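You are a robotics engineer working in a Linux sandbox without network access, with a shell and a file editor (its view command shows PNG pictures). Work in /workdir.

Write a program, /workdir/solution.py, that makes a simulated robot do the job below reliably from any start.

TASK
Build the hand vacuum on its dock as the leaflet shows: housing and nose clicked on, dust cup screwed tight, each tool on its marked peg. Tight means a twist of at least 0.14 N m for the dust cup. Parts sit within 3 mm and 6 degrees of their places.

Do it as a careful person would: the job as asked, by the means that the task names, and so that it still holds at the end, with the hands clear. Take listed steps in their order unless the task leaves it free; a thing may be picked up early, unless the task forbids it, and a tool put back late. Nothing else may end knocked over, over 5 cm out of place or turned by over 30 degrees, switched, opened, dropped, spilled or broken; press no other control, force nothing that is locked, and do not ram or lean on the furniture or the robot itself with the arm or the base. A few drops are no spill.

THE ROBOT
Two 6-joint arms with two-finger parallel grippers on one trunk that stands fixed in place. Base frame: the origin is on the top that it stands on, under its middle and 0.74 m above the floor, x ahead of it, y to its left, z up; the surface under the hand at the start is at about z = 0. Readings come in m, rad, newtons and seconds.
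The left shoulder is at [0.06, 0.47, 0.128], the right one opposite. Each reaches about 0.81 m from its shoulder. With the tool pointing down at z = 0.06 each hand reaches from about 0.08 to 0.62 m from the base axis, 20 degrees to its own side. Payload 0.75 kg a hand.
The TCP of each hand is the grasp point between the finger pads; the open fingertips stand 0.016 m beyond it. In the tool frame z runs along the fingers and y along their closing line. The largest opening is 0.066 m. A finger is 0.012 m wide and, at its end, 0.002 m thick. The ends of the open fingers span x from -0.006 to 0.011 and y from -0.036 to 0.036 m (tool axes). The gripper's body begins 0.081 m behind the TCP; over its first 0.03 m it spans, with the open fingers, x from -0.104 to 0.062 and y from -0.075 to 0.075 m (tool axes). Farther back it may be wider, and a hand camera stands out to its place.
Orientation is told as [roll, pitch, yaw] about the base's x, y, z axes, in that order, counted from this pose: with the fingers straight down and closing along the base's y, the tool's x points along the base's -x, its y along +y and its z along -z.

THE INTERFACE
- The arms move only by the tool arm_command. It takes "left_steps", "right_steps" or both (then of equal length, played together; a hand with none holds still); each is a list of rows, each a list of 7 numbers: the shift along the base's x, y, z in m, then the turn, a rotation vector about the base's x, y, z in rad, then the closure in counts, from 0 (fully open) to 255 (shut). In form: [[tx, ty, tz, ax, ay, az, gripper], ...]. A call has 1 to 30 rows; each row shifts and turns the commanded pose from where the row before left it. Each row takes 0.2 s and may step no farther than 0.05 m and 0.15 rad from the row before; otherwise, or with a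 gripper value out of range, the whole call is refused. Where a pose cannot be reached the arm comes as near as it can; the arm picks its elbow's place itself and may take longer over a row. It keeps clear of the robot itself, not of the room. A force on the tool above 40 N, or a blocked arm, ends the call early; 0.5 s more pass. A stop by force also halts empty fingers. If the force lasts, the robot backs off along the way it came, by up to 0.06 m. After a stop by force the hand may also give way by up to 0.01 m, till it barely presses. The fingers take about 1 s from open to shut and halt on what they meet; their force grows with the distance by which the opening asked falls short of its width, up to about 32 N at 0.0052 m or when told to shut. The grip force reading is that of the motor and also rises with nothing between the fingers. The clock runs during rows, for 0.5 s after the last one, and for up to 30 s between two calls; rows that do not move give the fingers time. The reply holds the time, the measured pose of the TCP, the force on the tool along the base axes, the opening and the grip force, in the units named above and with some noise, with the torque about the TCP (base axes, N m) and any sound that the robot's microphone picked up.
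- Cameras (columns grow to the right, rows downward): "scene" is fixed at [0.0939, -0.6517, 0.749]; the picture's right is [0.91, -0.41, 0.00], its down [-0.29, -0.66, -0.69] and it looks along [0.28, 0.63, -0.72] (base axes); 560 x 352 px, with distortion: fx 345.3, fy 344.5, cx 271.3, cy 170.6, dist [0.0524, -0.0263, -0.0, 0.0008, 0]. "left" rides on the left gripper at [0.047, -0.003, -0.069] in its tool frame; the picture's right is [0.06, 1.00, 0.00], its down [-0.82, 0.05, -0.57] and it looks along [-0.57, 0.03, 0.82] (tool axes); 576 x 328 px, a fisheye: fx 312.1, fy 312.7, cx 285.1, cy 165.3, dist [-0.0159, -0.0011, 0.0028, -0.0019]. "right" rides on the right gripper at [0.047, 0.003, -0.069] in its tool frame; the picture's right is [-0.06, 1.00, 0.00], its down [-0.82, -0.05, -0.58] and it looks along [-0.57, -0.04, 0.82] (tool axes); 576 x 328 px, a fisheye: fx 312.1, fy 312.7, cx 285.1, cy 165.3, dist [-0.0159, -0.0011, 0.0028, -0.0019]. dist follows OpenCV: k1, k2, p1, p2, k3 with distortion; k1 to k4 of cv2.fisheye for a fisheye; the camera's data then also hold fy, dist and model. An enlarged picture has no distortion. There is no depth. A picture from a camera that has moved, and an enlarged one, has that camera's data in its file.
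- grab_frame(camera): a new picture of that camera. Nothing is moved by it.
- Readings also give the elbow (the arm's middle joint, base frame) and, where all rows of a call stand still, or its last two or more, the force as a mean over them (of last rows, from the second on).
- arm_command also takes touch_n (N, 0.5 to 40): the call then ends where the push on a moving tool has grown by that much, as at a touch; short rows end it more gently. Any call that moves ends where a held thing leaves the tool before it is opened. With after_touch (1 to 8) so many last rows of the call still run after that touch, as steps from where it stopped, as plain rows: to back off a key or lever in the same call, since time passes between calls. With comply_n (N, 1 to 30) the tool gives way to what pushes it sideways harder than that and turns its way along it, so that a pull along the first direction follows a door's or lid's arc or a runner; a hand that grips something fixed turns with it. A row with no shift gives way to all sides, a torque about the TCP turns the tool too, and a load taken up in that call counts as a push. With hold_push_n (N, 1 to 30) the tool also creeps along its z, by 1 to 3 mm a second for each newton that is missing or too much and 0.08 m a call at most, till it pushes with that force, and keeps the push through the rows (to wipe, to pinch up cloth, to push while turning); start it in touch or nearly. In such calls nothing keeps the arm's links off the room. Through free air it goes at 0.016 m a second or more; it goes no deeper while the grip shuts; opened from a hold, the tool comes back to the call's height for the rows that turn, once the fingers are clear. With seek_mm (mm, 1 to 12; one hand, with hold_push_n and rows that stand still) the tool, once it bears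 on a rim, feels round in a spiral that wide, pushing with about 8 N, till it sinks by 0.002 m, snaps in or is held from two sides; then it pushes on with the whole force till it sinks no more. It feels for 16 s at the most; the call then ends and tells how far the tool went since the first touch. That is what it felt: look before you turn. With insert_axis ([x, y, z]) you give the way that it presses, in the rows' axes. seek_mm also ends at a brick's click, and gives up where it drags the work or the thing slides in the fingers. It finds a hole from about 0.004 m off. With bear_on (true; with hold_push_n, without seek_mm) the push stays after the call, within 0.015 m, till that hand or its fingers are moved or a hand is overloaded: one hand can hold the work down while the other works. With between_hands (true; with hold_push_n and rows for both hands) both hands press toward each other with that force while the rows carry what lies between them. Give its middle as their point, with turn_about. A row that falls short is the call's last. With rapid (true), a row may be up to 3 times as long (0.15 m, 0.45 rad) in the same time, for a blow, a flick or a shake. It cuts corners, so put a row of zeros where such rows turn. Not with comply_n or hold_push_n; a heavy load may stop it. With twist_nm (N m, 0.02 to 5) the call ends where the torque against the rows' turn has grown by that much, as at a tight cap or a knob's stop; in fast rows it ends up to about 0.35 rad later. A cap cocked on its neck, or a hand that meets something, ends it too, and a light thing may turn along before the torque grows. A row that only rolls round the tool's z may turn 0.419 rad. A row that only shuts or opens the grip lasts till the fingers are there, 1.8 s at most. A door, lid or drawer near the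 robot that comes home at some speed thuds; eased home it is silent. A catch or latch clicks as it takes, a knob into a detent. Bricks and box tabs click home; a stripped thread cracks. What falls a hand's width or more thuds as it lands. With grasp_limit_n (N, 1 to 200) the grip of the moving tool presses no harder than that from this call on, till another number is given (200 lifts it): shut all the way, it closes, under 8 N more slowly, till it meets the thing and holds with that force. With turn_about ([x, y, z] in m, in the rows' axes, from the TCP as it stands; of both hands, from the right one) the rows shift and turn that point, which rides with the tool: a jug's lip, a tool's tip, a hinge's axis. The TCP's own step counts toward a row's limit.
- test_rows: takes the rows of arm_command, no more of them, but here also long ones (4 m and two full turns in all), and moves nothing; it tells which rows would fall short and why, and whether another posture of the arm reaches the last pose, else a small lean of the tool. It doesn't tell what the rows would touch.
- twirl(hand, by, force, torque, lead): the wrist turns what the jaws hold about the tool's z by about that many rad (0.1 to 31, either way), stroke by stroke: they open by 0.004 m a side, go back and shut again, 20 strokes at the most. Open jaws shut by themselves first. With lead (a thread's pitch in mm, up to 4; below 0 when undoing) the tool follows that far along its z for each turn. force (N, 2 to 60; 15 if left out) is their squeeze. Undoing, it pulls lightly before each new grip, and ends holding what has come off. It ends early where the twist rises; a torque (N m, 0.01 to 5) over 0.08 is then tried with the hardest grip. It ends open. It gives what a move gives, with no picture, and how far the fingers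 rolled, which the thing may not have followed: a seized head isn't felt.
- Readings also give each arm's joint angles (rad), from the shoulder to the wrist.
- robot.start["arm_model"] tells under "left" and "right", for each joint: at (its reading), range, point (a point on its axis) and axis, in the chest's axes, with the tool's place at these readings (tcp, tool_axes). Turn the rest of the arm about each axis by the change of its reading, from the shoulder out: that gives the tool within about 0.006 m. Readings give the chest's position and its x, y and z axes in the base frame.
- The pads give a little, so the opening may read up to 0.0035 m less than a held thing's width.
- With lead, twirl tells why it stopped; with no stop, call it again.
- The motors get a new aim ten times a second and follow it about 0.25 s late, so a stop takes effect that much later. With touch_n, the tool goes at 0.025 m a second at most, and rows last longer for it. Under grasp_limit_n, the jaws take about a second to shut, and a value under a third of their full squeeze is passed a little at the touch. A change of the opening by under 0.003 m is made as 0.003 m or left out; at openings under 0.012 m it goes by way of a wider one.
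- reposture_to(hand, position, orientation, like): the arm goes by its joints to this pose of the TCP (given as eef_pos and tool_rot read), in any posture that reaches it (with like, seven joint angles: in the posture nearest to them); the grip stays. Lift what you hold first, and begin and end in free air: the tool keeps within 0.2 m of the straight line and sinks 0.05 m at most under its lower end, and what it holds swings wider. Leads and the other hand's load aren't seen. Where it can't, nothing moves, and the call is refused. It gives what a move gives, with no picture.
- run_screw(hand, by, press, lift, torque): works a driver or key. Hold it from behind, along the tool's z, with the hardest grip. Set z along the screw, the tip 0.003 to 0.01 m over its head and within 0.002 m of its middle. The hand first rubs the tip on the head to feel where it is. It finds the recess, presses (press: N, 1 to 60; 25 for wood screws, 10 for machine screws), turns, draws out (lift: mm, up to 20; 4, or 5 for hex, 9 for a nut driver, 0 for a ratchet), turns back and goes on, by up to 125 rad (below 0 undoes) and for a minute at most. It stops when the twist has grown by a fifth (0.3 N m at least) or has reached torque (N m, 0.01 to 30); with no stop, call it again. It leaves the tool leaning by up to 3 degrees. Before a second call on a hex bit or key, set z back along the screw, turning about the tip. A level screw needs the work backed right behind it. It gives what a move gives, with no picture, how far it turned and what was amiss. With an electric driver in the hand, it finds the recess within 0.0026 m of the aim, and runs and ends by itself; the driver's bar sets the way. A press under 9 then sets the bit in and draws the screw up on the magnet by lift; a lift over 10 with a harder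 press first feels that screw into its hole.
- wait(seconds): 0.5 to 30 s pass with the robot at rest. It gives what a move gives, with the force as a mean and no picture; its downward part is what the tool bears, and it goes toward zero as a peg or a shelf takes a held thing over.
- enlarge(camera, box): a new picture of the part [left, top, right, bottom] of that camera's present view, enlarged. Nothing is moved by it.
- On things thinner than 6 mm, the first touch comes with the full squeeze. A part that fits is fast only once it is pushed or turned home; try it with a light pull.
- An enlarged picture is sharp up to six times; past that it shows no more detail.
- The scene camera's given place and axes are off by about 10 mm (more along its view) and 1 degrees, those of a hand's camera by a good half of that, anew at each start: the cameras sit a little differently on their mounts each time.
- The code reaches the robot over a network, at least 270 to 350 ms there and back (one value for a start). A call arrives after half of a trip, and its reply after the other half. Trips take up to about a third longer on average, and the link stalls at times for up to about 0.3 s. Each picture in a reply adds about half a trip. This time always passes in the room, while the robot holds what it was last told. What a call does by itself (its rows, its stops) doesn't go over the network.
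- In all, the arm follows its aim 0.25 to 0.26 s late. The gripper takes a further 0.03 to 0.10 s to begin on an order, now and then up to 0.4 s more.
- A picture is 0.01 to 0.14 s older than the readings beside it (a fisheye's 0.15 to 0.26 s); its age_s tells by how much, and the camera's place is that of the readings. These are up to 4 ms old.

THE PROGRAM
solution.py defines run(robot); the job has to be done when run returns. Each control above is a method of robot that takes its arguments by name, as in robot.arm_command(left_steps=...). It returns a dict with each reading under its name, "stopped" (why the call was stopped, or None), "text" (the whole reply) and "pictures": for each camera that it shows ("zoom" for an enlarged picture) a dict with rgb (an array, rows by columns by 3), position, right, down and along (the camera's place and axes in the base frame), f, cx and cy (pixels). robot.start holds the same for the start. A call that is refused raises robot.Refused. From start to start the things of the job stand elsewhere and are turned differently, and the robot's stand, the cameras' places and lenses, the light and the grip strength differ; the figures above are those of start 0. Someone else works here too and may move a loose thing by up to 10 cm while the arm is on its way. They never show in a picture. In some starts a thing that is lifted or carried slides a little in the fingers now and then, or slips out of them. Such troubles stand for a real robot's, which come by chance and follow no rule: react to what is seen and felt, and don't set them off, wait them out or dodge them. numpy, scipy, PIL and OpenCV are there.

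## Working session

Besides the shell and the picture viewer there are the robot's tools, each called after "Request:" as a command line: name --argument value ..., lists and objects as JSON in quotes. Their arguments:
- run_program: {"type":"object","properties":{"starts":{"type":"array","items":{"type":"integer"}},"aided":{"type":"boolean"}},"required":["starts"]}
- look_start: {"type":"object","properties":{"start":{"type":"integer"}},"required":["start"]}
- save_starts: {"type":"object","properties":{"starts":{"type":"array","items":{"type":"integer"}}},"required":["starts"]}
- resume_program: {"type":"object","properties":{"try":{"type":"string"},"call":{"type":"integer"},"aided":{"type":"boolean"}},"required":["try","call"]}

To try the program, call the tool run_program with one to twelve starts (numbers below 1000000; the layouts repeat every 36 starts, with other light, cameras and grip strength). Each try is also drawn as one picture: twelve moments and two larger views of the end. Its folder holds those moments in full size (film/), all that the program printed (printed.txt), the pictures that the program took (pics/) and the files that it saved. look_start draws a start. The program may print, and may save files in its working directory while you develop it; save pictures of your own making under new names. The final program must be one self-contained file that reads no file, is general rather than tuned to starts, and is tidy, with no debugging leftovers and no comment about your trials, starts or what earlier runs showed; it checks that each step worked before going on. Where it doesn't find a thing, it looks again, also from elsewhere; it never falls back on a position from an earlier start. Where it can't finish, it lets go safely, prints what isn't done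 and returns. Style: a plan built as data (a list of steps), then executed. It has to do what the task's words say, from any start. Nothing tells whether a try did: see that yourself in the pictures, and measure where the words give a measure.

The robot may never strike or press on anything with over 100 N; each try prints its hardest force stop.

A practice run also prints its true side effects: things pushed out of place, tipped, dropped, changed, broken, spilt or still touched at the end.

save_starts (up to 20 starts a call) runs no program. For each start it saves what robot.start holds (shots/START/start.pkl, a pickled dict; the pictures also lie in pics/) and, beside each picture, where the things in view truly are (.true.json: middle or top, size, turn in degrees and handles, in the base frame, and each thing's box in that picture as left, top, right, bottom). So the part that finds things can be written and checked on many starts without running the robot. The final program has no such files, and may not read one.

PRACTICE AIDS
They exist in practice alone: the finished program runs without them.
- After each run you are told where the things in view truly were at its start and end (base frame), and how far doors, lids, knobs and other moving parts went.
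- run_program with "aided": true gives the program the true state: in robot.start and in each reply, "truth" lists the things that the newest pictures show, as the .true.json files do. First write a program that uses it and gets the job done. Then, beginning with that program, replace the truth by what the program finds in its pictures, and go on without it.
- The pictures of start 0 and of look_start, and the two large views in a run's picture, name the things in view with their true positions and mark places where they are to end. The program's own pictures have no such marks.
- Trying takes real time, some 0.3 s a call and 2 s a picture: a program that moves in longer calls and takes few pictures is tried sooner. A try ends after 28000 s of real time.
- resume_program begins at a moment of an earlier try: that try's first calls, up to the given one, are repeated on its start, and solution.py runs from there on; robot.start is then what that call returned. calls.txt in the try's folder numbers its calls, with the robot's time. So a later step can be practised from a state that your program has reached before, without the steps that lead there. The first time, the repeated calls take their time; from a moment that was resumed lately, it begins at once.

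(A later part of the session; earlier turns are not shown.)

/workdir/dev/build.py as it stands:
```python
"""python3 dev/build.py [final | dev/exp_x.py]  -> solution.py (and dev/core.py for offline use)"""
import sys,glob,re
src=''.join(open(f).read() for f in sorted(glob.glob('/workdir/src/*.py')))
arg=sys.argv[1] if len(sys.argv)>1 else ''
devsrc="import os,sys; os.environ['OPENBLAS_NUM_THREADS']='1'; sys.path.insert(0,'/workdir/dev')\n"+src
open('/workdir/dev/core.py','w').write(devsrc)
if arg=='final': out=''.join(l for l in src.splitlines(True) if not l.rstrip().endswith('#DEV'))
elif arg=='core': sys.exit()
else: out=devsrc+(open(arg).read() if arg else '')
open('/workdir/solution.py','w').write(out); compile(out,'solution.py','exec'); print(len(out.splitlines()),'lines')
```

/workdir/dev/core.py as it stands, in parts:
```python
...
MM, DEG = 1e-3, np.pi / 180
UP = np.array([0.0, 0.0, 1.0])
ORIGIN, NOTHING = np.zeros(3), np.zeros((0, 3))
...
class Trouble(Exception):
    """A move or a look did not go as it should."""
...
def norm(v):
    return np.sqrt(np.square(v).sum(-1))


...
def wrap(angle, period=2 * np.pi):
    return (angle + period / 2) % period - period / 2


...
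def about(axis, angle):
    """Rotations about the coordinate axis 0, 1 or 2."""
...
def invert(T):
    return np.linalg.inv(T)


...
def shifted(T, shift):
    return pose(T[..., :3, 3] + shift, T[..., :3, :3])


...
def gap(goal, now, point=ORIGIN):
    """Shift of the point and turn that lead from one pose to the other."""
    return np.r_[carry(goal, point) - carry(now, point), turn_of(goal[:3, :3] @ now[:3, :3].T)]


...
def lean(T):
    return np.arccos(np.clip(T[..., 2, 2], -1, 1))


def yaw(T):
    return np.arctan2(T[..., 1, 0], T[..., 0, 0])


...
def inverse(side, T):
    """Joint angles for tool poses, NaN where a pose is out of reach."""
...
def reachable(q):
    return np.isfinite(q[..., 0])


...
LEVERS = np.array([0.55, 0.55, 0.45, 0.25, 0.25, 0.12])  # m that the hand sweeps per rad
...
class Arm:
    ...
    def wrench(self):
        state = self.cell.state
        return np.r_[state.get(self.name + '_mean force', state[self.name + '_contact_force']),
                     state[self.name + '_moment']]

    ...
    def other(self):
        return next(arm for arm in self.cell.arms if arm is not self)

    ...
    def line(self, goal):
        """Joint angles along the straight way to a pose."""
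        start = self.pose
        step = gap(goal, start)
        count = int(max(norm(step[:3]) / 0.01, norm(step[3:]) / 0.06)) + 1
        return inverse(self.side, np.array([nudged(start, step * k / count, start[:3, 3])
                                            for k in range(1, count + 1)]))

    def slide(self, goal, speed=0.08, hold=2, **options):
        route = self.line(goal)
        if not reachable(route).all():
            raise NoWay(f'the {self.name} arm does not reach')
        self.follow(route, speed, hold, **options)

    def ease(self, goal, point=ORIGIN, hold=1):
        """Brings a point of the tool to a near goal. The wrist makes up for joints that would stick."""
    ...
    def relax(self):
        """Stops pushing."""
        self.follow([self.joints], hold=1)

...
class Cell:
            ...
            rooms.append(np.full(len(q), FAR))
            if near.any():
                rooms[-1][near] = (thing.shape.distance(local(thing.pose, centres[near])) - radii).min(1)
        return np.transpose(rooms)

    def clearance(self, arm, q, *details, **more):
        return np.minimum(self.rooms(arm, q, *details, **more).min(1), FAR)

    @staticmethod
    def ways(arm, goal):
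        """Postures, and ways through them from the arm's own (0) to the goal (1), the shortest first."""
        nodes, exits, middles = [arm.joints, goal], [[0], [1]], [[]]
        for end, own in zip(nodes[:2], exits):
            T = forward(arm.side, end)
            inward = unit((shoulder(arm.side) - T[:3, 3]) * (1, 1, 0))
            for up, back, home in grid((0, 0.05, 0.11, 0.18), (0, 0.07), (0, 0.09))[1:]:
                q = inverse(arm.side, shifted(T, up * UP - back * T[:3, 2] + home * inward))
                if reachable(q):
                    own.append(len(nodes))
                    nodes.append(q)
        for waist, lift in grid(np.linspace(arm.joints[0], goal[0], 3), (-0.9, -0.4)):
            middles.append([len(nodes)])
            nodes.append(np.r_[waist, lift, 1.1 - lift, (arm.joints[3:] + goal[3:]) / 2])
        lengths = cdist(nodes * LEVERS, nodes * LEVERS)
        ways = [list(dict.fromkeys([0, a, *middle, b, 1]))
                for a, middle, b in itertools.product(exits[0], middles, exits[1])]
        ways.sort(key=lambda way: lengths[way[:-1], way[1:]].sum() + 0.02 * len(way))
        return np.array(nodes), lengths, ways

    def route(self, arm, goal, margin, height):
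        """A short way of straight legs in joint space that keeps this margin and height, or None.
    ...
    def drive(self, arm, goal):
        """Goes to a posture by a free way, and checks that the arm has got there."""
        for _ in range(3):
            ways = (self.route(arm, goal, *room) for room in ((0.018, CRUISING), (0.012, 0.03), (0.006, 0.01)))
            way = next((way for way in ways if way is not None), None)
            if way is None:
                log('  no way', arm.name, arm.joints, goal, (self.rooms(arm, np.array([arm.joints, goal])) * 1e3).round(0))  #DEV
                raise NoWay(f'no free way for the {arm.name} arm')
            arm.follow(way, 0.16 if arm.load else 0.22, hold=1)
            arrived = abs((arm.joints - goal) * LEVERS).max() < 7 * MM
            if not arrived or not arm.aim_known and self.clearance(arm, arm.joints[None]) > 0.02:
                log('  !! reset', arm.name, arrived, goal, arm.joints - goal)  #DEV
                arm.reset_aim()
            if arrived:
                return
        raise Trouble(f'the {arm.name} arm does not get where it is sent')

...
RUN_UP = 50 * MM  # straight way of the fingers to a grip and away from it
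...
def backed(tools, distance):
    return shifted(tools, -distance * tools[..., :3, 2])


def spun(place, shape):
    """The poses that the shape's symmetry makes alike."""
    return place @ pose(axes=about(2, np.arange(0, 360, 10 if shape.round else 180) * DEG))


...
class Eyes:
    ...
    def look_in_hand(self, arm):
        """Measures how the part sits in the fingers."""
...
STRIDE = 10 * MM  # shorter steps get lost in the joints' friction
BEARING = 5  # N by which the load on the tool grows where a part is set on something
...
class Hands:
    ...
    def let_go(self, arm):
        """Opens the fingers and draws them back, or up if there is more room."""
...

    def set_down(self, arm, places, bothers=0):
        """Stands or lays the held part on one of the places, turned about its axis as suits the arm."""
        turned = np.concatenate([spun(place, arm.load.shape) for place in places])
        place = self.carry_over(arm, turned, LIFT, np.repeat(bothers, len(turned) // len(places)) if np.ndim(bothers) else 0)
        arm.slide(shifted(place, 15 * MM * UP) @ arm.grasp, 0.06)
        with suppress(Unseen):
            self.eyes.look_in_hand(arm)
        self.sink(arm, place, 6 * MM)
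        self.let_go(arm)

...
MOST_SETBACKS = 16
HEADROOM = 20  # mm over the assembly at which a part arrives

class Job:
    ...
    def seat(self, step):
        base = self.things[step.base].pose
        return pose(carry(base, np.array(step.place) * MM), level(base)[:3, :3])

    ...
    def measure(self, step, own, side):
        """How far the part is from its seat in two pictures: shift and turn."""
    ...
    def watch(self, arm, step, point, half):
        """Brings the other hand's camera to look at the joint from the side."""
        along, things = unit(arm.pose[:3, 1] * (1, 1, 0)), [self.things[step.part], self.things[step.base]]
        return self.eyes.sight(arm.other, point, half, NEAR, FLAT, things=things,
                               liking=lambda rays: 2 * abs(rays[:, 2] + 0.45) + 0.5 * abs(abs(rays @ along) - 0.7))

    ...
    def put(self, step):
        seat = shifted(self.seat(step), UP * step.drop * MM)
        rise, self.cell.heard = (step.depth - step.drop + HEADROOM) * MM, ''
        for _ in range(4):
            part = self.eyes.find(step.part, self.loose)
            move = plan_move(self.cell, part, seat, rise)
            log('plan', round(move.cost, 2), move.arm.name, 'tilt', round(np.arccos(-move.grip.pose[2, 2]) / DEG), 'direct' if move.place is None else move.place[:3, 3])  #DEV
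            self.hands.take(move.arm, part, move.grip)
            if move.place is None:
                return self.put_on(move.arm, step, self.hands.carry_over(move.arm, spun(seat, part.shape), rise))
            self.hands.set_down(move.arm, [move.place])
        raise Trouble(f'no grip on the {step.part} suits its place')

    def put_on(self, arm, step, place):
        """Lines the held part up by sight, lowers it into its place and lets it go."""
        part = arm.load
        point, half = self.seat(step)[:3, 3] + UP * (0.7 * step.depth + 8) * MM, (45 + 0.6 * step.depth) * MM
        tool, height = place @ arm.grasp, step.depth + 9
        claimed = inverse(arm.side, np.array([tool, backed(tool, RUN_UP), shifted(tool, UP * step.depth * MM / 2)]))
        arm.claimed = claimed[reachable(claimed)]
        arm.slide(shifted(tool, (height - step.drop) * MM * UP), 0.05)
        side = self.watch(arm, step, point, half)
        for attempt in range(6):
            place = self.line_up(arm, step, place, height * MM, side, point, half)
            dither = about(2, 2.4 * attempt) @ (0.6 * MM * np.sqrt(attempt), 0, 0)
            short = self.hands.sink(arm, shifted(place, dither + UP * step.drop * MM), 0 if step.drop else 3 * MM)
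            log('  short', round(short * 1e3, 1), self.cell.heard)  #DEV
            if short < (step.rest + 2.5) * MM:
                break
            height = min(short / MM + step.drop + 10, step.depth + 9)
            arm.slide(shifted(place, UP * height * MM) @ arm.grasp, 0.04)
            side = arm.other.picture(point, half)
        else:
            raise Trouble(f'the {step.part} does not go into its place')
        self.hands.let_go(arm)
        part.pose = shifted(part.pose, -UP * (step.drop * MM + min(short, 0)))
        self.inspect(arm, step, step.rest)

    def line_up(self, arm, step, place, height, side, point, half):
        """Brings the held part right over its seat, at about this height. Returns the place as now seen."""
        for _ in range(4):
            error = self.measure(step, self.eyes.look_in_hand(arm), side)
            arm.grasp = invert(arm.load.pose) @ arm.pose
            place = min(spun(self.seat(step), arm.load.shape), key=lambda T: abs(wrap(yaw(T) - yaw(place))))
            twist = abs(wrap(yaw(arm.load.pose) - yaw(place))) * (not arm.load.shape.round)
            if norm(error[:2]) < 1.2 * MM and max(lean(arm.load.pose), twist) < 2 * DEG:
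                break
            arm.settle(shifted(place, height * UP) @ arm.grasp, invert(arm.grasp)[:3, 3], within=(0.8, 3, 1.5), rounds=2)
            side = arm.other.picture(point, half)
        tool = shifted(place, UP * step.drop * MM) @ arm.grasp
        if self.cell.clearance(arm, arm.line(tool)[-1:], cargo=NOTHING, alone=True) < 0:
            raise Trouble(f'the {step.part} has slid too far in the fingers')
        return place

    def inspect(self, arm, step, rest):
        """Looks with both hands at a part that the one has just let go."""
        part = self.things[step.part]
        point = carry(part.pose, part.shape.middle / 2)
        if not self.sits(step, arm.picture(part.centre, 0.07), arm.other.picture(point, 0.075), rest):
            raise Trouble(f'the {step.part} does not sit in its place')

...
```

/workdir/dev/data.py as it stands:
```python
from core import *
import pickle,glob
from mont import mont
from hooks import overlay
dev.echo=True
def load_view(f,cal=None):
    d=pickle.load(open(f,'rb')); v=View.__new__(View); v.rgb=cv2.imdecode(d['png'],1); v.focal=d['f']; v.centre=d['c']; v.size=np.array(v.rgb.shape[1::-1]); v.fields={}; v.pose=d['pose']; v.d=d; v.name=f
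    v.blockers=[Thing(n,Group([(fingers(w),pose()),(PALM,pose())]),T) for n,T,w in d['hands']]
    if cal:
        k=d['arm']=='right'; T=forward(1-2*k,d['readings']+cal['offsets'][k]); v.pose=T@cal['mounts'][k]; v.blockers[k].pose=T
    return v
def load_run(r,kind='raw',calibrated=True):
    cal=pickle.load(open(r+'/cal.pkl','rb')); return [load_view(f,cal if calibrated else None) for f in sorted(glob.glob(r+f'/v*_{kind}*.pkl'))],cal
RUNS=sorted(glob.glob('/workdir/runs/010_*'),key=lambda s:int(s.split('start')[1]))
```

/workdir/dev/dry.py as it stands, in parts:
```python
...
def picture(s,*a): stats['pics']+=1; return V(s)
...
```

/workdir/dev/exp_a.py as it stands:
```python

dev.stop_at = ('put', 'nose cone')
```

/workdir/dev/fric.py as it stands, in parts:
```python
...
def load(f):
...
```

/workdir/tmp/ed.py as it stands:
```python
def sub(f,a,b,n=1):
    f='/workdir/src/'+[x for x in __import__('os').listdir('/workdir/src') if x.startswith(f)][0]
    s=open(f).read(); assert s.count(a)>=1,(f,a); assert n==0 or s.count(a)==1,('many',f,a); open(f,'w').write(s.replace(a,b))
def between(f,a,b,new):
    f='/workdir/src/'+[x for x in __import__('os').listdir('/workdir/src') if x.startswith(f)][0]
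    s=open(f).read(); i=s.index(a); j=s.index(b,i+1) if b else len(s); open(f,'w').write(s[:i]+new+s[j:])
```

```bash
cd /workdir/tmp && python3 - <<'EOF'
from ed import *
sub('e',"abs((arm.joints - goal) * LEVERS).max() < 7 * MM","abs((arm.joints - goal) * LEVERS).max() < 14 * MM")
between('k',"    def put_on(self","    def inspect(self",'''    def put_on(self, arm, step, place):
        """Lines the held part up by sight, lowers it into its place and lets it go."""
        part = arm.load
        point, half = self.seat(step)[:3, 3] + UP * (0.7 * step.depth + 8) * MM, (45 + 0.6 * step.depth) * MM
        tool, entry = place @ arm.grasp, (step.depth - step.drop) * MM
        claimed = inverse(arm.side, np.array([tool, backed(tool, RUN_UP), shifted(tool, UP * entry)]))
        arm.claimed = claimed[reachable(claimed)]
        arm.slide(shifted(tool, (entry + HOVER) * UP), 0.05)
        side = self.watch(arm, step, point, half)
        for attempt in range(6):
            place = self.line_up(arm, step, place, entry, side, point, half)
            dither = about(2, 2.4 * attempt) @ (0.6 * MM * np.sqrt(attempt), 0, 0)
            short = self.hands.sink(arm, shifted(place, dither), entry, 0 if step.drop else 3 * MM)
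            log('  short', round(short * 1e3, 1), self.cell.heard)  #DEV
            if short < (step.rest + 2.5) * MM:
                break
            entry = min(short, entry)
            arm.slide(shifted(place, (entry + HOVER) * UP) @ arm.grasp, 0.04)
            side = arm.other.picture(point, half)
        else:
            raise Trouble(f'the {step.part} does not go into its place')
        self.hands.let_go(arm)
        part.pose = shifted(part.pose, -UP * (step.drop * MM + min(short, 0)))
        self.inspect(arm, step, step.rest)

    def line_up(self, arm, step, place, entry, side, point, half):
        """Brings the held part over its seat, a stride above its entry. Returns the place as now seen."""
        for attempt in range(3):
            error = self.measure(step, self.eyes.look_in_hand(arm), side)
            arm.grasp = invert(arm.load.pose) @ arm.pose
            seats = spun(shifted(self.seat(step), UP * step.drop * MM), arm.load.shape)
            place = min(seats, key=lambda T: abs(wrap(yaw(T) - yaw(place))))
            twist = abs(wrap(yaw(arm.load.pose) - yaw(place))) * (not arm.load.shape.round)
            low = gap(arm.load.pose, place)[2] < entry + HOVER / 2
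            if attempt == 2 or norm(error[:2]) < 4 * MM and max(lean(arm.load.pose), twist) < 3.5 * DEG and not low:
                break
            arm.ease(shifted(place, (entry + HOVER) * UP) @ arm.grasp, invert(arm.grasp)[:3, 3], hold=2)
            side = arm.other.picture(point, half)
        if self.cell.clearance(arm, arm.line(place @ arm.grasp)[-1:], cargo=NOTHING, alone=True) < 0:
            raise Trouble(f'the {step.part} has slid too far in the fingers')
        return place

''')
sub('k',"HEADROOM = 20  # mm over the assembly at which a part arrives","HEADROOM, HOVER = 22 * MM, 11 * MM  # heights over the assembly at which a part arrives and is lined up")
sub('k',"rise, self.cell.heard = (step.depth - step.drop + HEADROOM) * MM, ''","rise, self.cell.heard = (step.depth - step.drop) * MM + HEADROOM, ''")
between('j',"    @staticmethod\n    def sink","    def set_down",'''    @staticmethod
    def sink(arm, place, entry, beyond):
        """Lowers the held part to its entry, then in strides till it bears. Returns its height over the place."""
        goal, foot, free = place @ arm.grasp, invert(arm.grasp)[:3, 3], arm.wrench[2]
        first = entry + 1.5 * MM
        for stop in np.linspace(first, -beyond, int((first + beyond) / STRIDE + 0.7) + 1):
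            arm.ease(shifted(goal, stop * UP), foot, hold=2)
            log('    sink', round(stop * 1e3, 1), 'off', (gap(arm.load.pose, place) * np.repeat([1e3, 1 / DEG], 3)).round(1), arm.wrench.round(2))  #DEV
            if arm.wrench[2] - free > BEARING and gap(arm.load.pose, place)[2] > stop + 1.5 * MM:
                break
        height = gap(arm.load.pose, place)[2]
        arm.relax()
        return height

''')
sub('j',"self.sink(arm, place, 6 * MM)","self.sink(arm, place, 3 * MM, 6 * MM)")
EOF
cd /workdir && printf "\ndev.most = 3\n" > dev/exp_a.py && python3 dev/build.py dev/exp_a.py && cat dev/dry.py && timeout 500 python3 dev/dry.py 4 2>&1 | tail -20
```

```text
2219 lines
"""python3 dev/dry.py [starts]: the whole job with perfect eyes and arms; tests control flow and the planners"""
from data import *
import core,json,time,sys,traceback,os
class Fake:
    class Refused(Exception): pass
    def __init__(s,st): s.start=pickle.load(open(f'/workdir/shots/{st%36}/start.pkl','rb'))
    def wait(s,**k): return {}
def truth(st):
    T={}
    for f in glob.glob(f'/workdir/shots/{st%36}/pics/*.true.json'):
        d=json.load(open(f)); d=d if isinstance(d,list) else d.get('things',d); T.update({t['name']:t for t in d})
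    return T
def world(st,rng):
    T=truth(st); b=T['hand vacuum board']['centre']; l=T.get('hand vacuum leaflet',{'centre':(0.61,-0.03)})['centre']; d=T['charging dock']
    W={'board':Thing('board',BOARD,pose((b[0],b[1],0))),'leaflet':Thing('leaflet',LEAFLET,pose((l[0],l[1],0))),'dock':Thing('dock',DOCK,pose((*d['centre'][:2],BOARD_TOP),about(2,d['yaw']*DEG)))}
    for n,sh in PARTS.items():
        if n not in T: continue
        t=T[n]; tilt=(t.get('tilt',0) or 0)*DEG
        R=about(2,rng.uniform(0,7))@about(1,tilt); c=sh.corners@R.T; W[n]=Thing(n,sh,pose(np.array(t['centre'])-(c.min(0)+c.max(0))/2,R))
    gt=pickle.load(open('/workdir/tmp/gt.pkl','rb')).get(f'/workdir/runs/010_start{st}',{})
    for n,(p,s) in gt.items(): W[n]=Thing(n,PARTS[n],p)
    for n,sh in PARTS.items():
        while n not in W:
            t=resting(n,np.eye(3),np.r_[rng.uniform((0.2,-0.38),(0.46,0.38)),0],[W['board']])
            if min(o.shape.distance(local(o.pose,t.centre[None]))[0] for k,o in W.items() if k!='board')>0.05: W[n]=t
    return W
class V:
    def __init__(s,arm): s.pose=arm.pose@arm.mount; s.eye=s.pose[:3,3]
stats=dict(rows=0,pics=0)
def send(s,aims,hold=2,**o):
    stats['rows']+=len(aims)+hold+4
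    if len(aims): s.cell.state[s.name+'_joint angles']=np.insert(aims[-1],2,0)
    s.cell.state[s.name+'_grip_width']=s.grip.width if s.grips and s.grip else WIDEST*(1-s.closure/255)
    if s.load: s.load.pose=s.pose@invert(s.grasp)
def aim_for(s,q,push=0):
    if push>15: s.cell.heard='snap'
    return q
def picture(s,*a): stats['pics']+=1; return V(s)
Arm.send,Arm.aim_for,Arm.picture,Arm.reset_aim=send,aim_for,picture,lambda s:setattr(s,"aim_known",True)
core.locate=lambda *a,**k:0.5; core.search=lambda *a,**k:None; core.fit=lambda v,t,*a,**k:np.full((len(t),len(v)),0.5); core.certainty=lambda *a:0.7
core.refine=lambda v,t,flat:Guess(t,50,0.7); core.explain=lambda *a:[]; core.keep=lambda *a,**k:None; dev.checkpoint=lambda *a:None; dev.strokes=1
if __name__=='__main__':
    starts=list(map(int,sys.argv[1:])) or range(36); out=[]
    def lg(*a):
        if len(starts)==1 and os.environ.get('V'): print(*a)
        a0=str(a[0]).strip()
        if a0=='=====' and a[1].action=='put': out.append(' '+a[1].part[:4]+':')
        if a0=='plan': out.append('%s%d%s'%(a[2][0],a[4],'(%.1f)'%a[1] if isinstance(a[5],str) else '>'))
        if a0=='grip': out.append('[%s%d %.1f]'%(a[2][0],a[3],a[4]))
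        if a0=='stroke': out.append('[%s%d by %d %.1f]'%(a[1][0],a[3],a[5],a[7]))
        if a0.startswith('#'): out.append('<<%s>>'%a[1])
    core.log=lg; core.print=lambda *a:None
    if len(starts)>1: dev.trouble=lambda:None
    for st in starts:
        job=Job(Fake(st)); cell=job.cell; cell.state=dict(cell.state); out.clear(); t0=time.process_time(); stats.update(rows=0,pics=0)
        for a in cell.arms: cell.park(a)
        job.things.clear(); job.things.update(world(st,np.random.default_rng(st))); job.done=PLAN[:1]
        core.MOST_SETBACKS=3; job.carry_out(); job.clear_hands()
        print(st,''.join(out),'| left',len(job.left),'cpu %.0f s, robot %.0f s, %d pics'%(time.process_time()-t0,stats['rows']*0.2,stats['pics']),flush=True)
4  batt:l30(0.0) fan :l30(0.2) moto:l60(0.2)[r15 0.1] foam:r30(0.7) plea:l45(0.1) mesh:r30(0.0) dust:r60(0.2)[l75 0.1][r30 by 105 0.9] nose:r30(0.0)[r25 0.1] slot:r45(0.1) dust:r30(0.0) wide:r30(0.1) | left 0 cpu 7 s, robot 601 s, 103 pics
```

Request:
run_program --starts '[4,1,18,13,10,21]' --aided true

```text
start 4: the program crashed; ended at 1291 s after 611 calls; force stops 0; side effects: none; picture: runs/016_start4/film.png
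truly, at the start (base frame, m): charging dock middle [0.344, -0.036, 0.029], turned 177.0 degrees; battery handle middle [0.211, 0.111, 0.047], turned 17.0 degrees; fan motor middle [0.258, 0.373, 0.032], turned 52.0 degrees; foam filter middle [0.321, 0.137, 0.023], turned 9.0 degrees; pleated filter middle [0.42, 0.397, 0.03], turned -105.0 degrees; mesh shroud middle [0.262, -0.185, 0.038], turned 75.0 degrees; slot nozzle middle [0.423, -0.139, 0.055], turned -14.0 degrees; dusting brush middle [0.389, -0.233, 0.038], turned 36.0 degrees; wide nozzle middle [0.475, -0.334, 0.041], turned -147.0 degrees; motor housing middle [0.447, 0.33, 0.037], turned 123.0 degrees; dust cup middle [0.177, -0.249, 0.037], turned 162.0 degrees; nose cone middle [0.299, -0.333, 0.03], turned 13.0 degrees; hand vacuum board middle [0.335, 0.02, 0.006], turned -90.0 degrees; hand vacuum leaflet middle [0.61, 0.027, 0.133], turned -89.0 degrees
truly, at the end (base frame, m): charging dock middle [0.39, -0.033, 0.029], turned 176.0 degrees; battery handle middle [0.402, 0.102, 0.047], turned -25.0 degrees; fan motor middle [0.402, 0.102, 0.09], turned -49.0 degrees; foam filter middle [0.401, 0.102, 0.13], turned -77.0 degrees; pleated filter middle [0.401, 0.102, 0.159], turned -115.0 degrees; mesh shroud middle [0.401, 0.102, 0.157], turned 108.0 degrees; slot nozzle middle [0.423, -0.138, 0.055], turned -14.0 degrees; dusting brush middle [0.389, -0.232, 0.038], turned 36.0 degrees; wide nozzle middle [0.475, -0.333, 0.041], turned -147.0 degrees; motor housing middle [0.401, 0.102, 0.112], turned 78.0 degrees; dust cup middle [0.401, 0.102, 0.163], turned 79.0 degrees; nose cone middle [0.299, -0.332, 0.03], turned 13.0 degrees
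 motor housing
Done: put the mesh shroud on the motor housing
Done: put the dust cup on the motor housing
Setback: the right arm was stopped: stopped in row 16 (right hand): the held thing left the tool; the commanded pose is now the measured one
The dust cup is not in its place.
The mesh shroud is not in its place.
The pleated filter is not in its place.
The foam filter is not in its place.
The motor housing is not in its place.
The fan motor is not in its place.
The battery handle is not in its place.
Setback: the battery handle cannot be set down with this grip
Setback: the battery handle is nowhere to be seen
Setback: the battery handle is nowhere to be seen
Not done: put the battery handle on the dock
Not done: put the fan motor on the battery handle
Not done: put the motor housing on the battery handle
Not done: click the motor housing home
Not done: put the foam filter on the motor housing
Not done: put the pleated filter on the motor housing
Not done: put the mesh shroud on the motor housing
Not done: put the dust cup on the motor housing
Not done: screw the dust cup tight
Not done: put the nose cone on the dust cup
Not done: click the nose cone home
Not done: put the slot nozzle on the dock
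Not done: put the dusting brush on the dock
Not done: put the wide nozzle on the dock
Not done: look over the work
Traceback (most recent call last):
  File "solution.py", line 1995, in carry_out
    getattr(self, step.action)(step)
    ~~~~~~~~~~~~~~~~~~~~~~~~~~^^^^^^
  File "solution.py", line 2106, in put
    part = self.eyes.find(step.part, self.loose)
  File "solution.py", line 1746, in find
    raise Trouble(f'the {name} is nowhere to be seen')
<run_path>.Trouble: the battery handle is nowhere to be seen

During handling of the above exception, another exception occurred:

Traceback (most recent call last):
  File "solution.py", line 2212, in run
    job.carry_out()
    ~~~~~~~~~~~~~^^
  File "solution.py", line 2000, in carry_out
    log('##### TROUBLE', trouble); dev.trouble()  #DEV
                                   ~~~~~~~~~~~^^
  File "/workdir/dev/hooks.py", line 19, in trouble
    if s.troubles>s.most: raise SystemError('too many troubles')
                          ^^^^^^^^^^^^^^^^^^^^^^^^^^^^^^^^^^^^^^
SystemError: too many troubles

start 1: the program crashed; ended at 1058 s after 479 calls; force stops 0; side effects: none; picture: runs/016_start1/film.png
truly, at the start (base frame, m): charging dock middle [0.315, -0.03, 0.029], turned -90.0 degrees; battery handle middle [0.219, 0.001, 0.047], turned -165.0 degrees; fan motor middle [0.234, 0.211, 0.032], turned -166.0 degrees; foam filter middle [0.449, 0.08, 0.023], turned 28.0 degrees; pleated filter middle [0.373, 0.324, 0.03], turned -74.0 degrees; mesh shroud middle [0.244, -0.409, 0.038], turned -70.0 degrees; slot nozzle middle [0.43, -0.197, 0.055], turned 100.0 degrees; dusting brush middle [0.462, -0.361, 0.038], turned 21.0 degrees; wide nozzle middle [0.393, -0.418, 0.041], turned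 -30.0 degrees; motor housing middle [0.444, 0.34, 0.037], turned 14.0 degrees; dust cup middle [0.212, -0.275, 0.037], turned 173.0 degrees; nose cone middle [0.305, -0.31, 0.03], turned 55.0 degrees; hand vacuum board middle [0.335, -0.03, 0.006], turned -90.0 degrees; hand vacuum leaflet middle [0.615, 0.017, 0.133], turned -90.0 degrees
truly, at the end (base frame, m): charging dock middle [0.315, -0.031, 0.029], turned -90.0 degrees; battery handle middle [0.315, 0.035, 0.063], turned -159.0 degrees; fan motor middle [0.315, 0.035, 0.106], turned -153.0 degrees; foam filter middle [0.315, 0.035, 0.146], turned -31.0 degrees; pleated filter middle [0.315, 0.035, 0.175], turned -112.0 degrees; mesh shroud middle [0.315, 0.036, 0.173], turned 149.0 degrees; slot nozzle middle [0.43, -0.197, 0.055], turned 100.0 degrees; dusting brush middle [0.462, -0.361, 0.038], turned 21.0 degrees; wide nozzle middle [0.393, -0.418, 0.041], turned -30.0 degrees; motor housing middle [0.315, 0.035, 0.128], turned -7.0 degrees; dust cup middle [0.315, 0.035, 0.179], turned 30.0 degrees; nose cone middle [0.305, -0.31, 0.03], turned 55.0 degrees
Done: put the motor housing on the battery handle
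Done: click the motor housing home
Done: put the foam filter on the motor housing
Done: put the pleated filter on the motor housing
Done: put the mesh shroud on the motor housing
Done: put the dust cup on the motor housing
Setback: the left arm was stopped: stopped in row 19 (left hand): the held thing left the tool; the commanded pose is now the measured one
Setback: the left arm was stopped: stopped in row 20 (left hand): the held thing left the tool; the commanded pose is now the measured one
Setback: the left arm was stopped: stopped in row 2 (left hand): the held thing left the tool; the commanded pose is now the measured one
Setback: the left arm was stopped: stopped in row 8 (left hand): the held thing left the tool; the commanded pose is now the measured one
Not done: screw the dust cup tight
Not done: put the nose cone on the dust cup
Not done: click the nose cone home
Not done: put the slot nozzle on the dock
Not done: put the dusting brush on the dock
Not done: put the wide nozzle on the dock
Not done: look over the work
Traceback (most recent call last):
  File "solution.py", line 1995, in carry_out
    getattr(self, step.action)(step)
    ~~~~~~~~~~~~~~~~~~~~~~~~~~^^^^^^
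  File "solution.py", line 2198, in screw
    arm.follow(piece, 0.1, push=5)
    ~~~~~~~~~~^^^^^^^^^^^^^^^^^^^^
  File "solution.py", line 891, in follow
    self.send(aims, hold, **options)
    ~~~~~~~~~^^^^^^^^^^^^^^^^^^^^^^^
  File "solution.py", line 869, in send
    raise Stopped(f'the {self.name} arm was stopped: {stopped}')
<run_path>.Stopped: the left arm was stopped: stopped in row 8 (left hand): the held thing left the tool; the commanded pose is now the measured one

During handling of the above exception, another exception occurred:

Traceback (most recent call last):
  File "solution.py", line 2212, in run
    job.carry_out()
    ~~~~~~~~~~~~~^^
  File "solution.py", line 2000, in carry_out
    log('##### TROUBLE', trouble); dev.trouble()  #DEV
                                   ~~~~~~~~~~~^^
  File "/workdir/dev/hooks.py", line 19, in trouble
    if s.troubles>s.most: raise SystemError('too many troubles')
                          ^^^^^^^^^^^^^^^^^^^^^^^^^^^^^^^^^^^^^^
SystemError: too many troubles

start 18: the program crashed; ended at 851 s after 410 calls; force stops 0; side effects: none; picture: runs/016_start18/film.png
truly, at the start (base frame, m): charging dock middle [0.309, -0.085, 0.029], turned -94.0 degrees; battery handle middle [0.205, 0.301, 0.047], turned 163.0 degrees; fan motor middle [0.179, 0.085, 0.032], turned 176.0 degrees; foam filter middle [0.427, 0.062, 0.023], turned 161.0 degrees; pleated filter middle [0.454, 0.234, 0.03], turned -36.0 degrees; mesh shroud middle [0.204, 0.015, 0.038], turned 146.0 degrees; slot nozzle middle [0.448, -0.07, 0.055], turned 164.0 degrees; dusting brush middle [0.479, -0.307, 0.038], turned -105.0 degrees; wide nozzle middle [0.423, -0.306, 0.041], turned -12.0 degrees; motor housing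 middle [0.328, 0.338, 0.037], turned 30.0 degrees; dust cup middle [0.251, -0.346, 0.037], turned 153.0 degrees; nose cone middle [0.309, -0.27, 0.03], turned -148.0 degrees; hand vacuum board middle [0.335, -0.03, 0.006], turned -90.0 degrees; hand vacuum leaflet middle [0.605, -0.03, 0.133], turned -90.0 degrees
truly, at the end (base frame, m): charging dock middle [0.309, -0.085, 0.029], turned -95.0 degrees; battery handle middle [0.314, -0.02, 0.063], turned -149.0 degrees; fan motor middle [0.313, -0.02, 0.106], turned 147.0 degrees; foam filter middle [0.314, -0.021, 0.145], turned 170.0 degrees; pleated filter middle [0.314, -0.02, 0.174], turned -175.0 degrees; mesh shroud middle [0.314, -0.02, 0.172], turned 126.0 degrees; slot nozzle middle [0.448, -0.07, 0.055], turned 164.0 degrees; dusting brush middle [0.479, -0.307, 0.038], turned -106.0 degrees; wide nozzle middle [0.423, -0.306, 0.041], turned -12.0 degrees; motor housing middle [0.314, -0.02, 0.127], turned 56.0 degrees; dust cup middle [0.244, -0.343, 0.037], turned 156.0 degrees; nose cone middle [0.309, -0.27, 0.03], turned -148.0 degrees
Done: find the dock and the parts
Done: put the battery handle on the dock
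Setback: the fan motor is no longer where it was
Done: put the fan motor on the battery handle
Done: put the motor housing on the battery handle
Done: click the motor housing home
Setback: the foam filter is not in the fingers as it was taken
Done: put the foam filter on the motor housing
Done: put the pleated filter on the motor housing
Setback: the mesh shroud does not sit in its place
The pleated filter is not in its place.
The foam filter is not in its place.
Setback: the foam filter is nowhere to be seen
Not done: put the foam filter on the motor housing
Not done: put the pleated filter on the motor housing
Not done: put the mesh shroud on the motor housing
Not done: put the dust cup on the motor housing
Not done: screw the dust cup tight
Not done: put the nose cone on the dust cup
Not done: click the nose cone home
Not done: put the slot nozzle on the dock
Not done: put the dusting brush on the dock
Not done: put the wide nozzle on the dock
Not done: look over the work
Traceback (most recent call last):
  File "solution.py", line 1995, in carry_out
    getattr(self, step.action)(step)
    ~~~~~~~~~~~~~~~~~~~~~~~~~~^^^^^^
  File "solution.py", line 2106, in put
    part = self.eyes.find(step.part, self.loose)
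  File "solution.py", line 1746, in find
    raise Trouble(f'the {name} is nowhere to be seen')
<run_path>.Trouble: the foam filter is nowhere to be seen

During handling of the above exception, another exception occurred:

Traceback (most recent call last):
  File "solution.py", line 2212, in run
    job.carry_out()
    ~~~~~~~~~~~~~^^
  File "solution.py", line 2000, in carry_out
    log('##### TROUBLE', trouble); dev.trouble()  #DEV
                                   ~~~~~~~~~~~^^
  File "/workdir/dev/hooks.py", line 19, in trouble
    if s.troubles>s.most: raise SystemError('too many troubles')
                          ^^^^^^^^^^^^^^^^^^^^^^^^^^^^^^^^^^^^^^
SystemError: too many troubles

start 13: the program crashed; ended at 953 s after 446 calls; force stops 0; side effects: none; picture: runs/016_start13/film.png
truly, at the start (base frame, m): charging dock middle [0.315, -0.03, 0.029], turned -90.0 degrees; battery handle middle [0.189, 0.148, 0.047], turned -29.0 degrees; fan motor middle [0.2, -0.063, 0.032], turned -28.0 degrees; foam filter middle [0.403, 0.064, 0.023], turned -162.0 degrees; pleated filter middle [0.482, 0.248, 0.03], turned -98.0 degrees; mesh shroud middle [0.193, 0.015, 0.038], turned -107.0 degrees; slot nozzle middle [0.463, -0.034, 0.055], turned 54.0 degrees; dusting brush middle [0.314, -0.314, 0.038], turned -124.0 degrees; wide nozzle middle [0.429, -0.312, 0.041], turned 71.0 degrees; motor housing middle [0.352, 0.282, 0.037], turned 34.0 degrees; dust cup middle [0.239, -0.374, 0.037], turned 154.0 degrees; nose cone middle [0.354, -0.412, 0.03], turned -115.0 degrees; hand vacuum board middle [0.335, -0.03, 0.006], turned -90.0 degrees; hand vacuum leaflet middle [0.607, -0.074, 0.133], turned -90.0 degrees
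truly, at the end (base frame, m): charging dock middle [0.315, -0.031, 0.029], turned -90.0 degrees; battery handle middle [0.316, 0.035, 0.063], turned -23.0 degrees; fan motor middle [0.315, 0.035, 0.106], turned -9.0 degrees; foam filter middle [0.315, 0.035, 0.146], turned 94.0 degrees; pleated filter middle [0.315, 0.035, 0.175], turned 139.0 degrees; mesh shroud middle [0.316, 0.035, 0.173], turned 160.0 degrees; slot nozzle middle [0.463, -0.034, 0.055], turned 54.0 degrees; dusting brush middle [0.314, -0.314, 0.038], turned -124.0 degrees; wide nozzle middle [0.429, -0.312, 0.041], turned 71.0 degrees; motor housing middle [0.316, 0.035, 0.128], turned -23.0 degrees; dust cup middle [0.316, 0.035, 0.179], turned -21.0 degrees; nose cone middle [0.354, -0.412, 0.03], turned -115.0 degrees
Done: find the dock and the parts
Done: put the battery handle on the dock
Done: put the fan motor on the battery handle
Done: put the motor housing on the battery handle
Done: click the motor housing home
Done: put the foam filter on the motor housing
Done: put the pleated filter on the motor housing
Done: put the mesh shroud on the motor housing
Setback: something holds the right arm back
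Done: put the dust cup on the motor housing
Setback: the left arm was stopped: stopped in row 3 (left hand): the held thing left the tool; the commanded pose is now the measured one
Setback: the left arm was stopped: stopped in row 10 (left hand): the held thing left the tool; the commanded pose is now the measured one
Setback: the fingers missed the dust cup
Not done: screw the dust cup tight
Not done: put the nose cone on the dust cup
Not done: click the nose cone home
Not done: put the slot nozzle on the dock
Not done: put the dusting brush on the dock
Not done: put the wide nozzle on the dock
Not done: look over the work
Traceback (most recent call last):
  File "solution.py", line 1995, in carry_out
    getattr(self, step.action)(step)
    ~~~~~~~~~~~~~~~~~~~~~~~~~~^^^^^^
  File "solution.py", line 2195, in screw
    self.hands.shut(arm, part, dev.grip(stroke))
    ~~~~~~~~~~~~~~~^^^^^^^^^^^^^^^^^^^^^^^^^^^^^
  File "solution.py", line 1831, in shut
    raise Trouble(f'the fingers missed the {thing.name}')
<run_path>.Trouble: the fingers missed the dust cup

During handling of the above exception, another exception occurred:

Traceback (most recent call last):
  File "solution.py", line 2212, in run
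    job.carry_out()
    ~~~~~~~~~~~~~^^
  File "solution.py", line 2000, in carry_out
    log('##### TROUBLE', trouble); dev.trouble()  #DEV
                                   ~~~~~~~~~~~^^
  File "/workdir/dev/hooks.py", line 19, in trouble
    if s.troubles>s.most: raise SystemError('too many troubles')
                          ^^^^^^^^^^^^^^^^^^^^^^^^^^^^^^^^^^^^^^
SystemError: too many troubles

start 10: the program crashed; ended at 699 s after 333 calls; force stops 0; side effects: none; picture: runs/016_start10/film.png
truly, at the start (base frame, m): charging dock middle [0.404, 0.031, 0.029], turned -91.0 degrees; battery handle middle [0.208, 0.117, 0.047], turned 126.0 degrees; fan motor middle [0.266, 0.315, 0.032], turned 146.0 degrees; foam filter middle [0.445, -0.153, 0.023], turned 151.0 degrees; pleated filter middle [0.447, 0.265, 0.03], turned -178.0 degrees; mesh shroud middle [0.235, -0.191, 0.038], turned 102.0 degrees; slot nozzle middle [0.327, -0.189, 0.055], turned 30.0 degrees; dusting brush middle [0.486, -0.345, 0.038], turned -38.0 degrees; wide nozzle middle [0.322, -0.306, 0.041], turned 102.0 degrees; motor housing middle [0.39, 0.378, 0.031], turned 0.0 degrees; dust cup middle [0.221, -0.334, 0.037], turned -42.0 degrees; nose cone middle [0.35, -0.389, 0.03], turned -155.0 degrees; hand vacuum board middle [0.335, -0.03, 0.006], turned -90.0 degrees; hand vacuum leaflet middle [0.605, -0.03, 0.133], turned -90.0 degrees
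truly, at the end (base frame, m): charging dock middle [0.404, 0.031, 0.029], turned -91.0 degrees; battery handle middle [0.405, 0.095, 0.063], turned 114.0 degrees; fan motor middle [0.405, 0.095, 0.106], turned -171.0 degrees; foam filter middle [0.405, 0.095, 0.145], turned 72.0 degrees; pleated filter middle [0.405, 0.095, 0.174], turned -71.0 degrees; mesh shroud middle [0.235, -0.191, 0.038], turned 102.0 degrees; slot nozzle middle [0.327, -0.189, 0.055], turned 30.0 degrees; dusting brush middle [0.486, -0.345, 0.038], turned -38.0 degrees; wide nozzle middle [0.322, -0.306, 0.041], turned 102.0 degrees; motor housing middle [0.405, 0.095, 0.127], turned 45.0 degrees; dust cup middle [0.221, -0.334, 0.037], turned -42.0 degrees; nose cone middle [0.35, -0.389, 0.03], turned -155.0 degrees
Done: find the dock and the parts
Done: put the battery handle on the dock
Setback: the left arm was stopped: stopped in row 6 (left hand): the held thing left the tool; the commanded pose is now the measured one
Done: put the fan motor on the battery handle
Done: put the motor housing on the battery handle
Done: click the motor housing home
Setback: the foam filter or its place is not where it should be seen
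Setback: the left arm was stopped: stopped in row 5 (left hand): the held thing left the tool; the commanded pose is now the measured one
Done: put the foam filter on the motor housing
Done: put the pleated filter on the motor housing
Setback: the mesh shroud is no longer where it was
Not done: put the mesh shroud on the motor housing
Not done: put the dust cup on the motor housing
Not done: screw the dust cup tight
Not done: put the nose cone on the dust cup
Not done: click the nose cone home
Not done: put the slot nozzle on the dock
Not done: put the dusting brush on the dock
Not done: put the wide nozzle on the dock
Not done: look over the work
Traceback (most recent call last):
  File "solution.py", line 1995, in carry_out
    getattr(self, step.action)(step)
    ~~~~~~~~~~~~~~~~~~~~~~~~~~^^^^^^
  File "solution.py", line 2109, in put
    self.hands.take(move.arm, part, move.grip)
    ~~~~~~~~~~~~~~~^^^^^^^^^^^^^^^^^^^^^^^^^^^
  File "solution.py", line 1834, in take
    self.reach_for(arm, thing, grip)
    ~~~~~~~~~~~~~~^^^^^^^^^^^^^^^^^^
  File "solution.py", line 1820, in reach_for
    raise Trouble(f'the {thing.name} is no longer where it was')
<run_path>.Trouble: the mesh shroud is no longer where it was

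During handling of the above exception, another exception occurred:

Traceback (most recent call last):
  File "solution.py", line 2212, in run
    job.carry_out()
    ~~~~~~~~~~~~~^^
  File "solution.py", line 2000, in carry_out
    log('##### TROUBLE', trouble); dev.trouble()  #DEV
                                   ~~~~~~~~~~~^^
  File "/workdir/dev/hooks.py", line 19, in trouble
    if s.troubles>s.most: raise SystemError('too many troubles')
                          ^^^^^^^^^^^^^^^^^^^^^^^^^^^^^^^^^^^^^^
SystemError: too many troubles

start 21: the program crashed; ended at 1012 s after 468 calls; force stops 0; side effects: none; picture: runs/016_start21/film.png
truly, at the start (base frame, m): charging dock middle [0.308, -0.02, 0.029], turned -90.0 degrees; battery handle middle [0.207, 0.14, 0.047], turned -83.0 degrees; fan motor middle [0.132, 0.26, 0.02], turned 92.0 degrees; foam filter middle [0.431, 0.051, 0.023], turned 165.0 degrees; pleated filter middle [0.456, 0.304, 0.03], turned 55.0 degrees; mesh shroud middle [0.216, -0.106, 0.038], turned -126.0 degrees; slot nozzle middle [0.308, -0.226, 0.055], turned 24.0 degrees; dusting brush middle [0.395, -0.409, 0.038], turned 48.0 degrees; wide nozzle middle [0.479, -0.372, 0.041], turned -52.0 degrees; motor housing middle [0.287, 0.282, 0.037], turned -130.0 degrees; dust cup middle [0.201, -0.354, 0.037], turned -74.0 degrees; nose cone middle [0.443, -0.275, 0.03], turned -85.0 degrees; hand vacuum board middle [0.328, -0.02, 0.006], turned -90.0 degrees; hand vacuum leaflet middle [0.605, -0.03, 0.133], turned -90.0 degrees
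truly, at the end (base frame, m): charging dock middle [0.308, -0.02, 0.029], turned -90.0 degrees; battery handle middle [0.309, 0.045, 0.063], turned -113.0 degrees; fan motor middle [0.309, 0.045, 0.106], turned -174.0 degrees; foam filter middle [0.309, 0.045, 0.145], turned 8.0 degrees; pleated filter middle [0.308, 0.045, 0.174], turned 8.0 degrees; mesh shroud middle [0.444, 0.06, 0.038], turned -131.0 degrees; slot nozzle middle [0.308, -0.226, 0.055], turned 24.0 degrees; dusting brush middle [0.395, -0.409, 0.038], turned 48.0 degrees; wide nozzle middle [0.479, -0.372, 0.041], turned -52.0 degrees; motor housing middle [0.309, 0.045, 0.127], turned 161.0 degrees; dust cup middle [0.445, 0.06, 0.056], turned -86.0 degrees; nose cone middle [0.444, -0.275, 0.03], turned -85.0 degrees
oes not go into its place
The mesh shroud is not in its place.
The pleated filter is not in its place.
The foam filter is not in its place.
Setback: the left arm does not get where it is sent
Not done: put the foam filter on the motor housing
Not done: put the pleated filter on the motor housing
Not done: put the mesh shroud on the motor housing
Not done: put the dust cup on the motor housing
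Not done: screw the dust cup tight
Not done: put the nose cone on the dust cup
Not done: click the nose cone home
Not done: put the slot nozzle on the dock
Not done: put the dusting brush on the dock
Not done: put the wide nozzle on the dock
Not done: look over the work
Traceback (most recent call last):
  File "solution.py", line 1995, in carry_out
    getattr(self, step.action)(step)
    ~~~~~~~~~~~~~~~~~~~~~~~~~~^^^^^^
  File "solution.py", line 2106, in put
    part = self.eyes.find(step.part, self.loose)
  File "solution.py", line 1733, in find
    views = [view for arm in self.cell.arms for view in self.sweep(arm, elevation)]
                                                        ~~~~~~~~~~^^^^^^^^^^^^^^^^
  File "solution.py", line 1674, in sweep
    views.append(self.sight(arm, point, None, HIGH, STEEP, lambda rays: 1.5 * norm(rays - ahead)))
                 ~~~~~~~~~~^^^^^^^^^^^^^^^^^^^^^^^^^^^^^^^^^^^^^^^^^^^^^^^^^^^^^^^^^^^^^^^^^^^^^^
  File "solution.py", line 1653, in sight
    self.cell.travel(arm, q[k])
    ~~~~~~~~~~~~~~~~^^^^^^^^^^^
  File "solution.py", line 1117, in travel
    self.drive(arm, goal)
    ~~~~~~~~~~^^^^^^^^^^^
  File "solution.py", line 1111, in drive
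    raise Trouble(f'the {arm.name} arm does not get where it is sent')
<run_path>.Trouble: the left arm does not get where it is sent

During handling of the above exception, another exception occurred:

Traceback (most recent call last):
  File "solution.py", line 2212, in run
    job.carry_out()
    ~~~~~~~~~~~~~^^
  File "solution.py", line 2000, in carry_out
    log('##### TROUBLE', trouble); dev.trouble()  #DEV
                                   ~~~~~~~~~~~^^
  File "/workdir/dev/hooks.py", line 19, in trouble
    if s.troubles>s.most: raise SystemError('too many troubles')
                          ^^^^^^^^^^^^^^^^^^^^^^^^^^^^^^^^^^^^^^
SystemError: too many troubles
```

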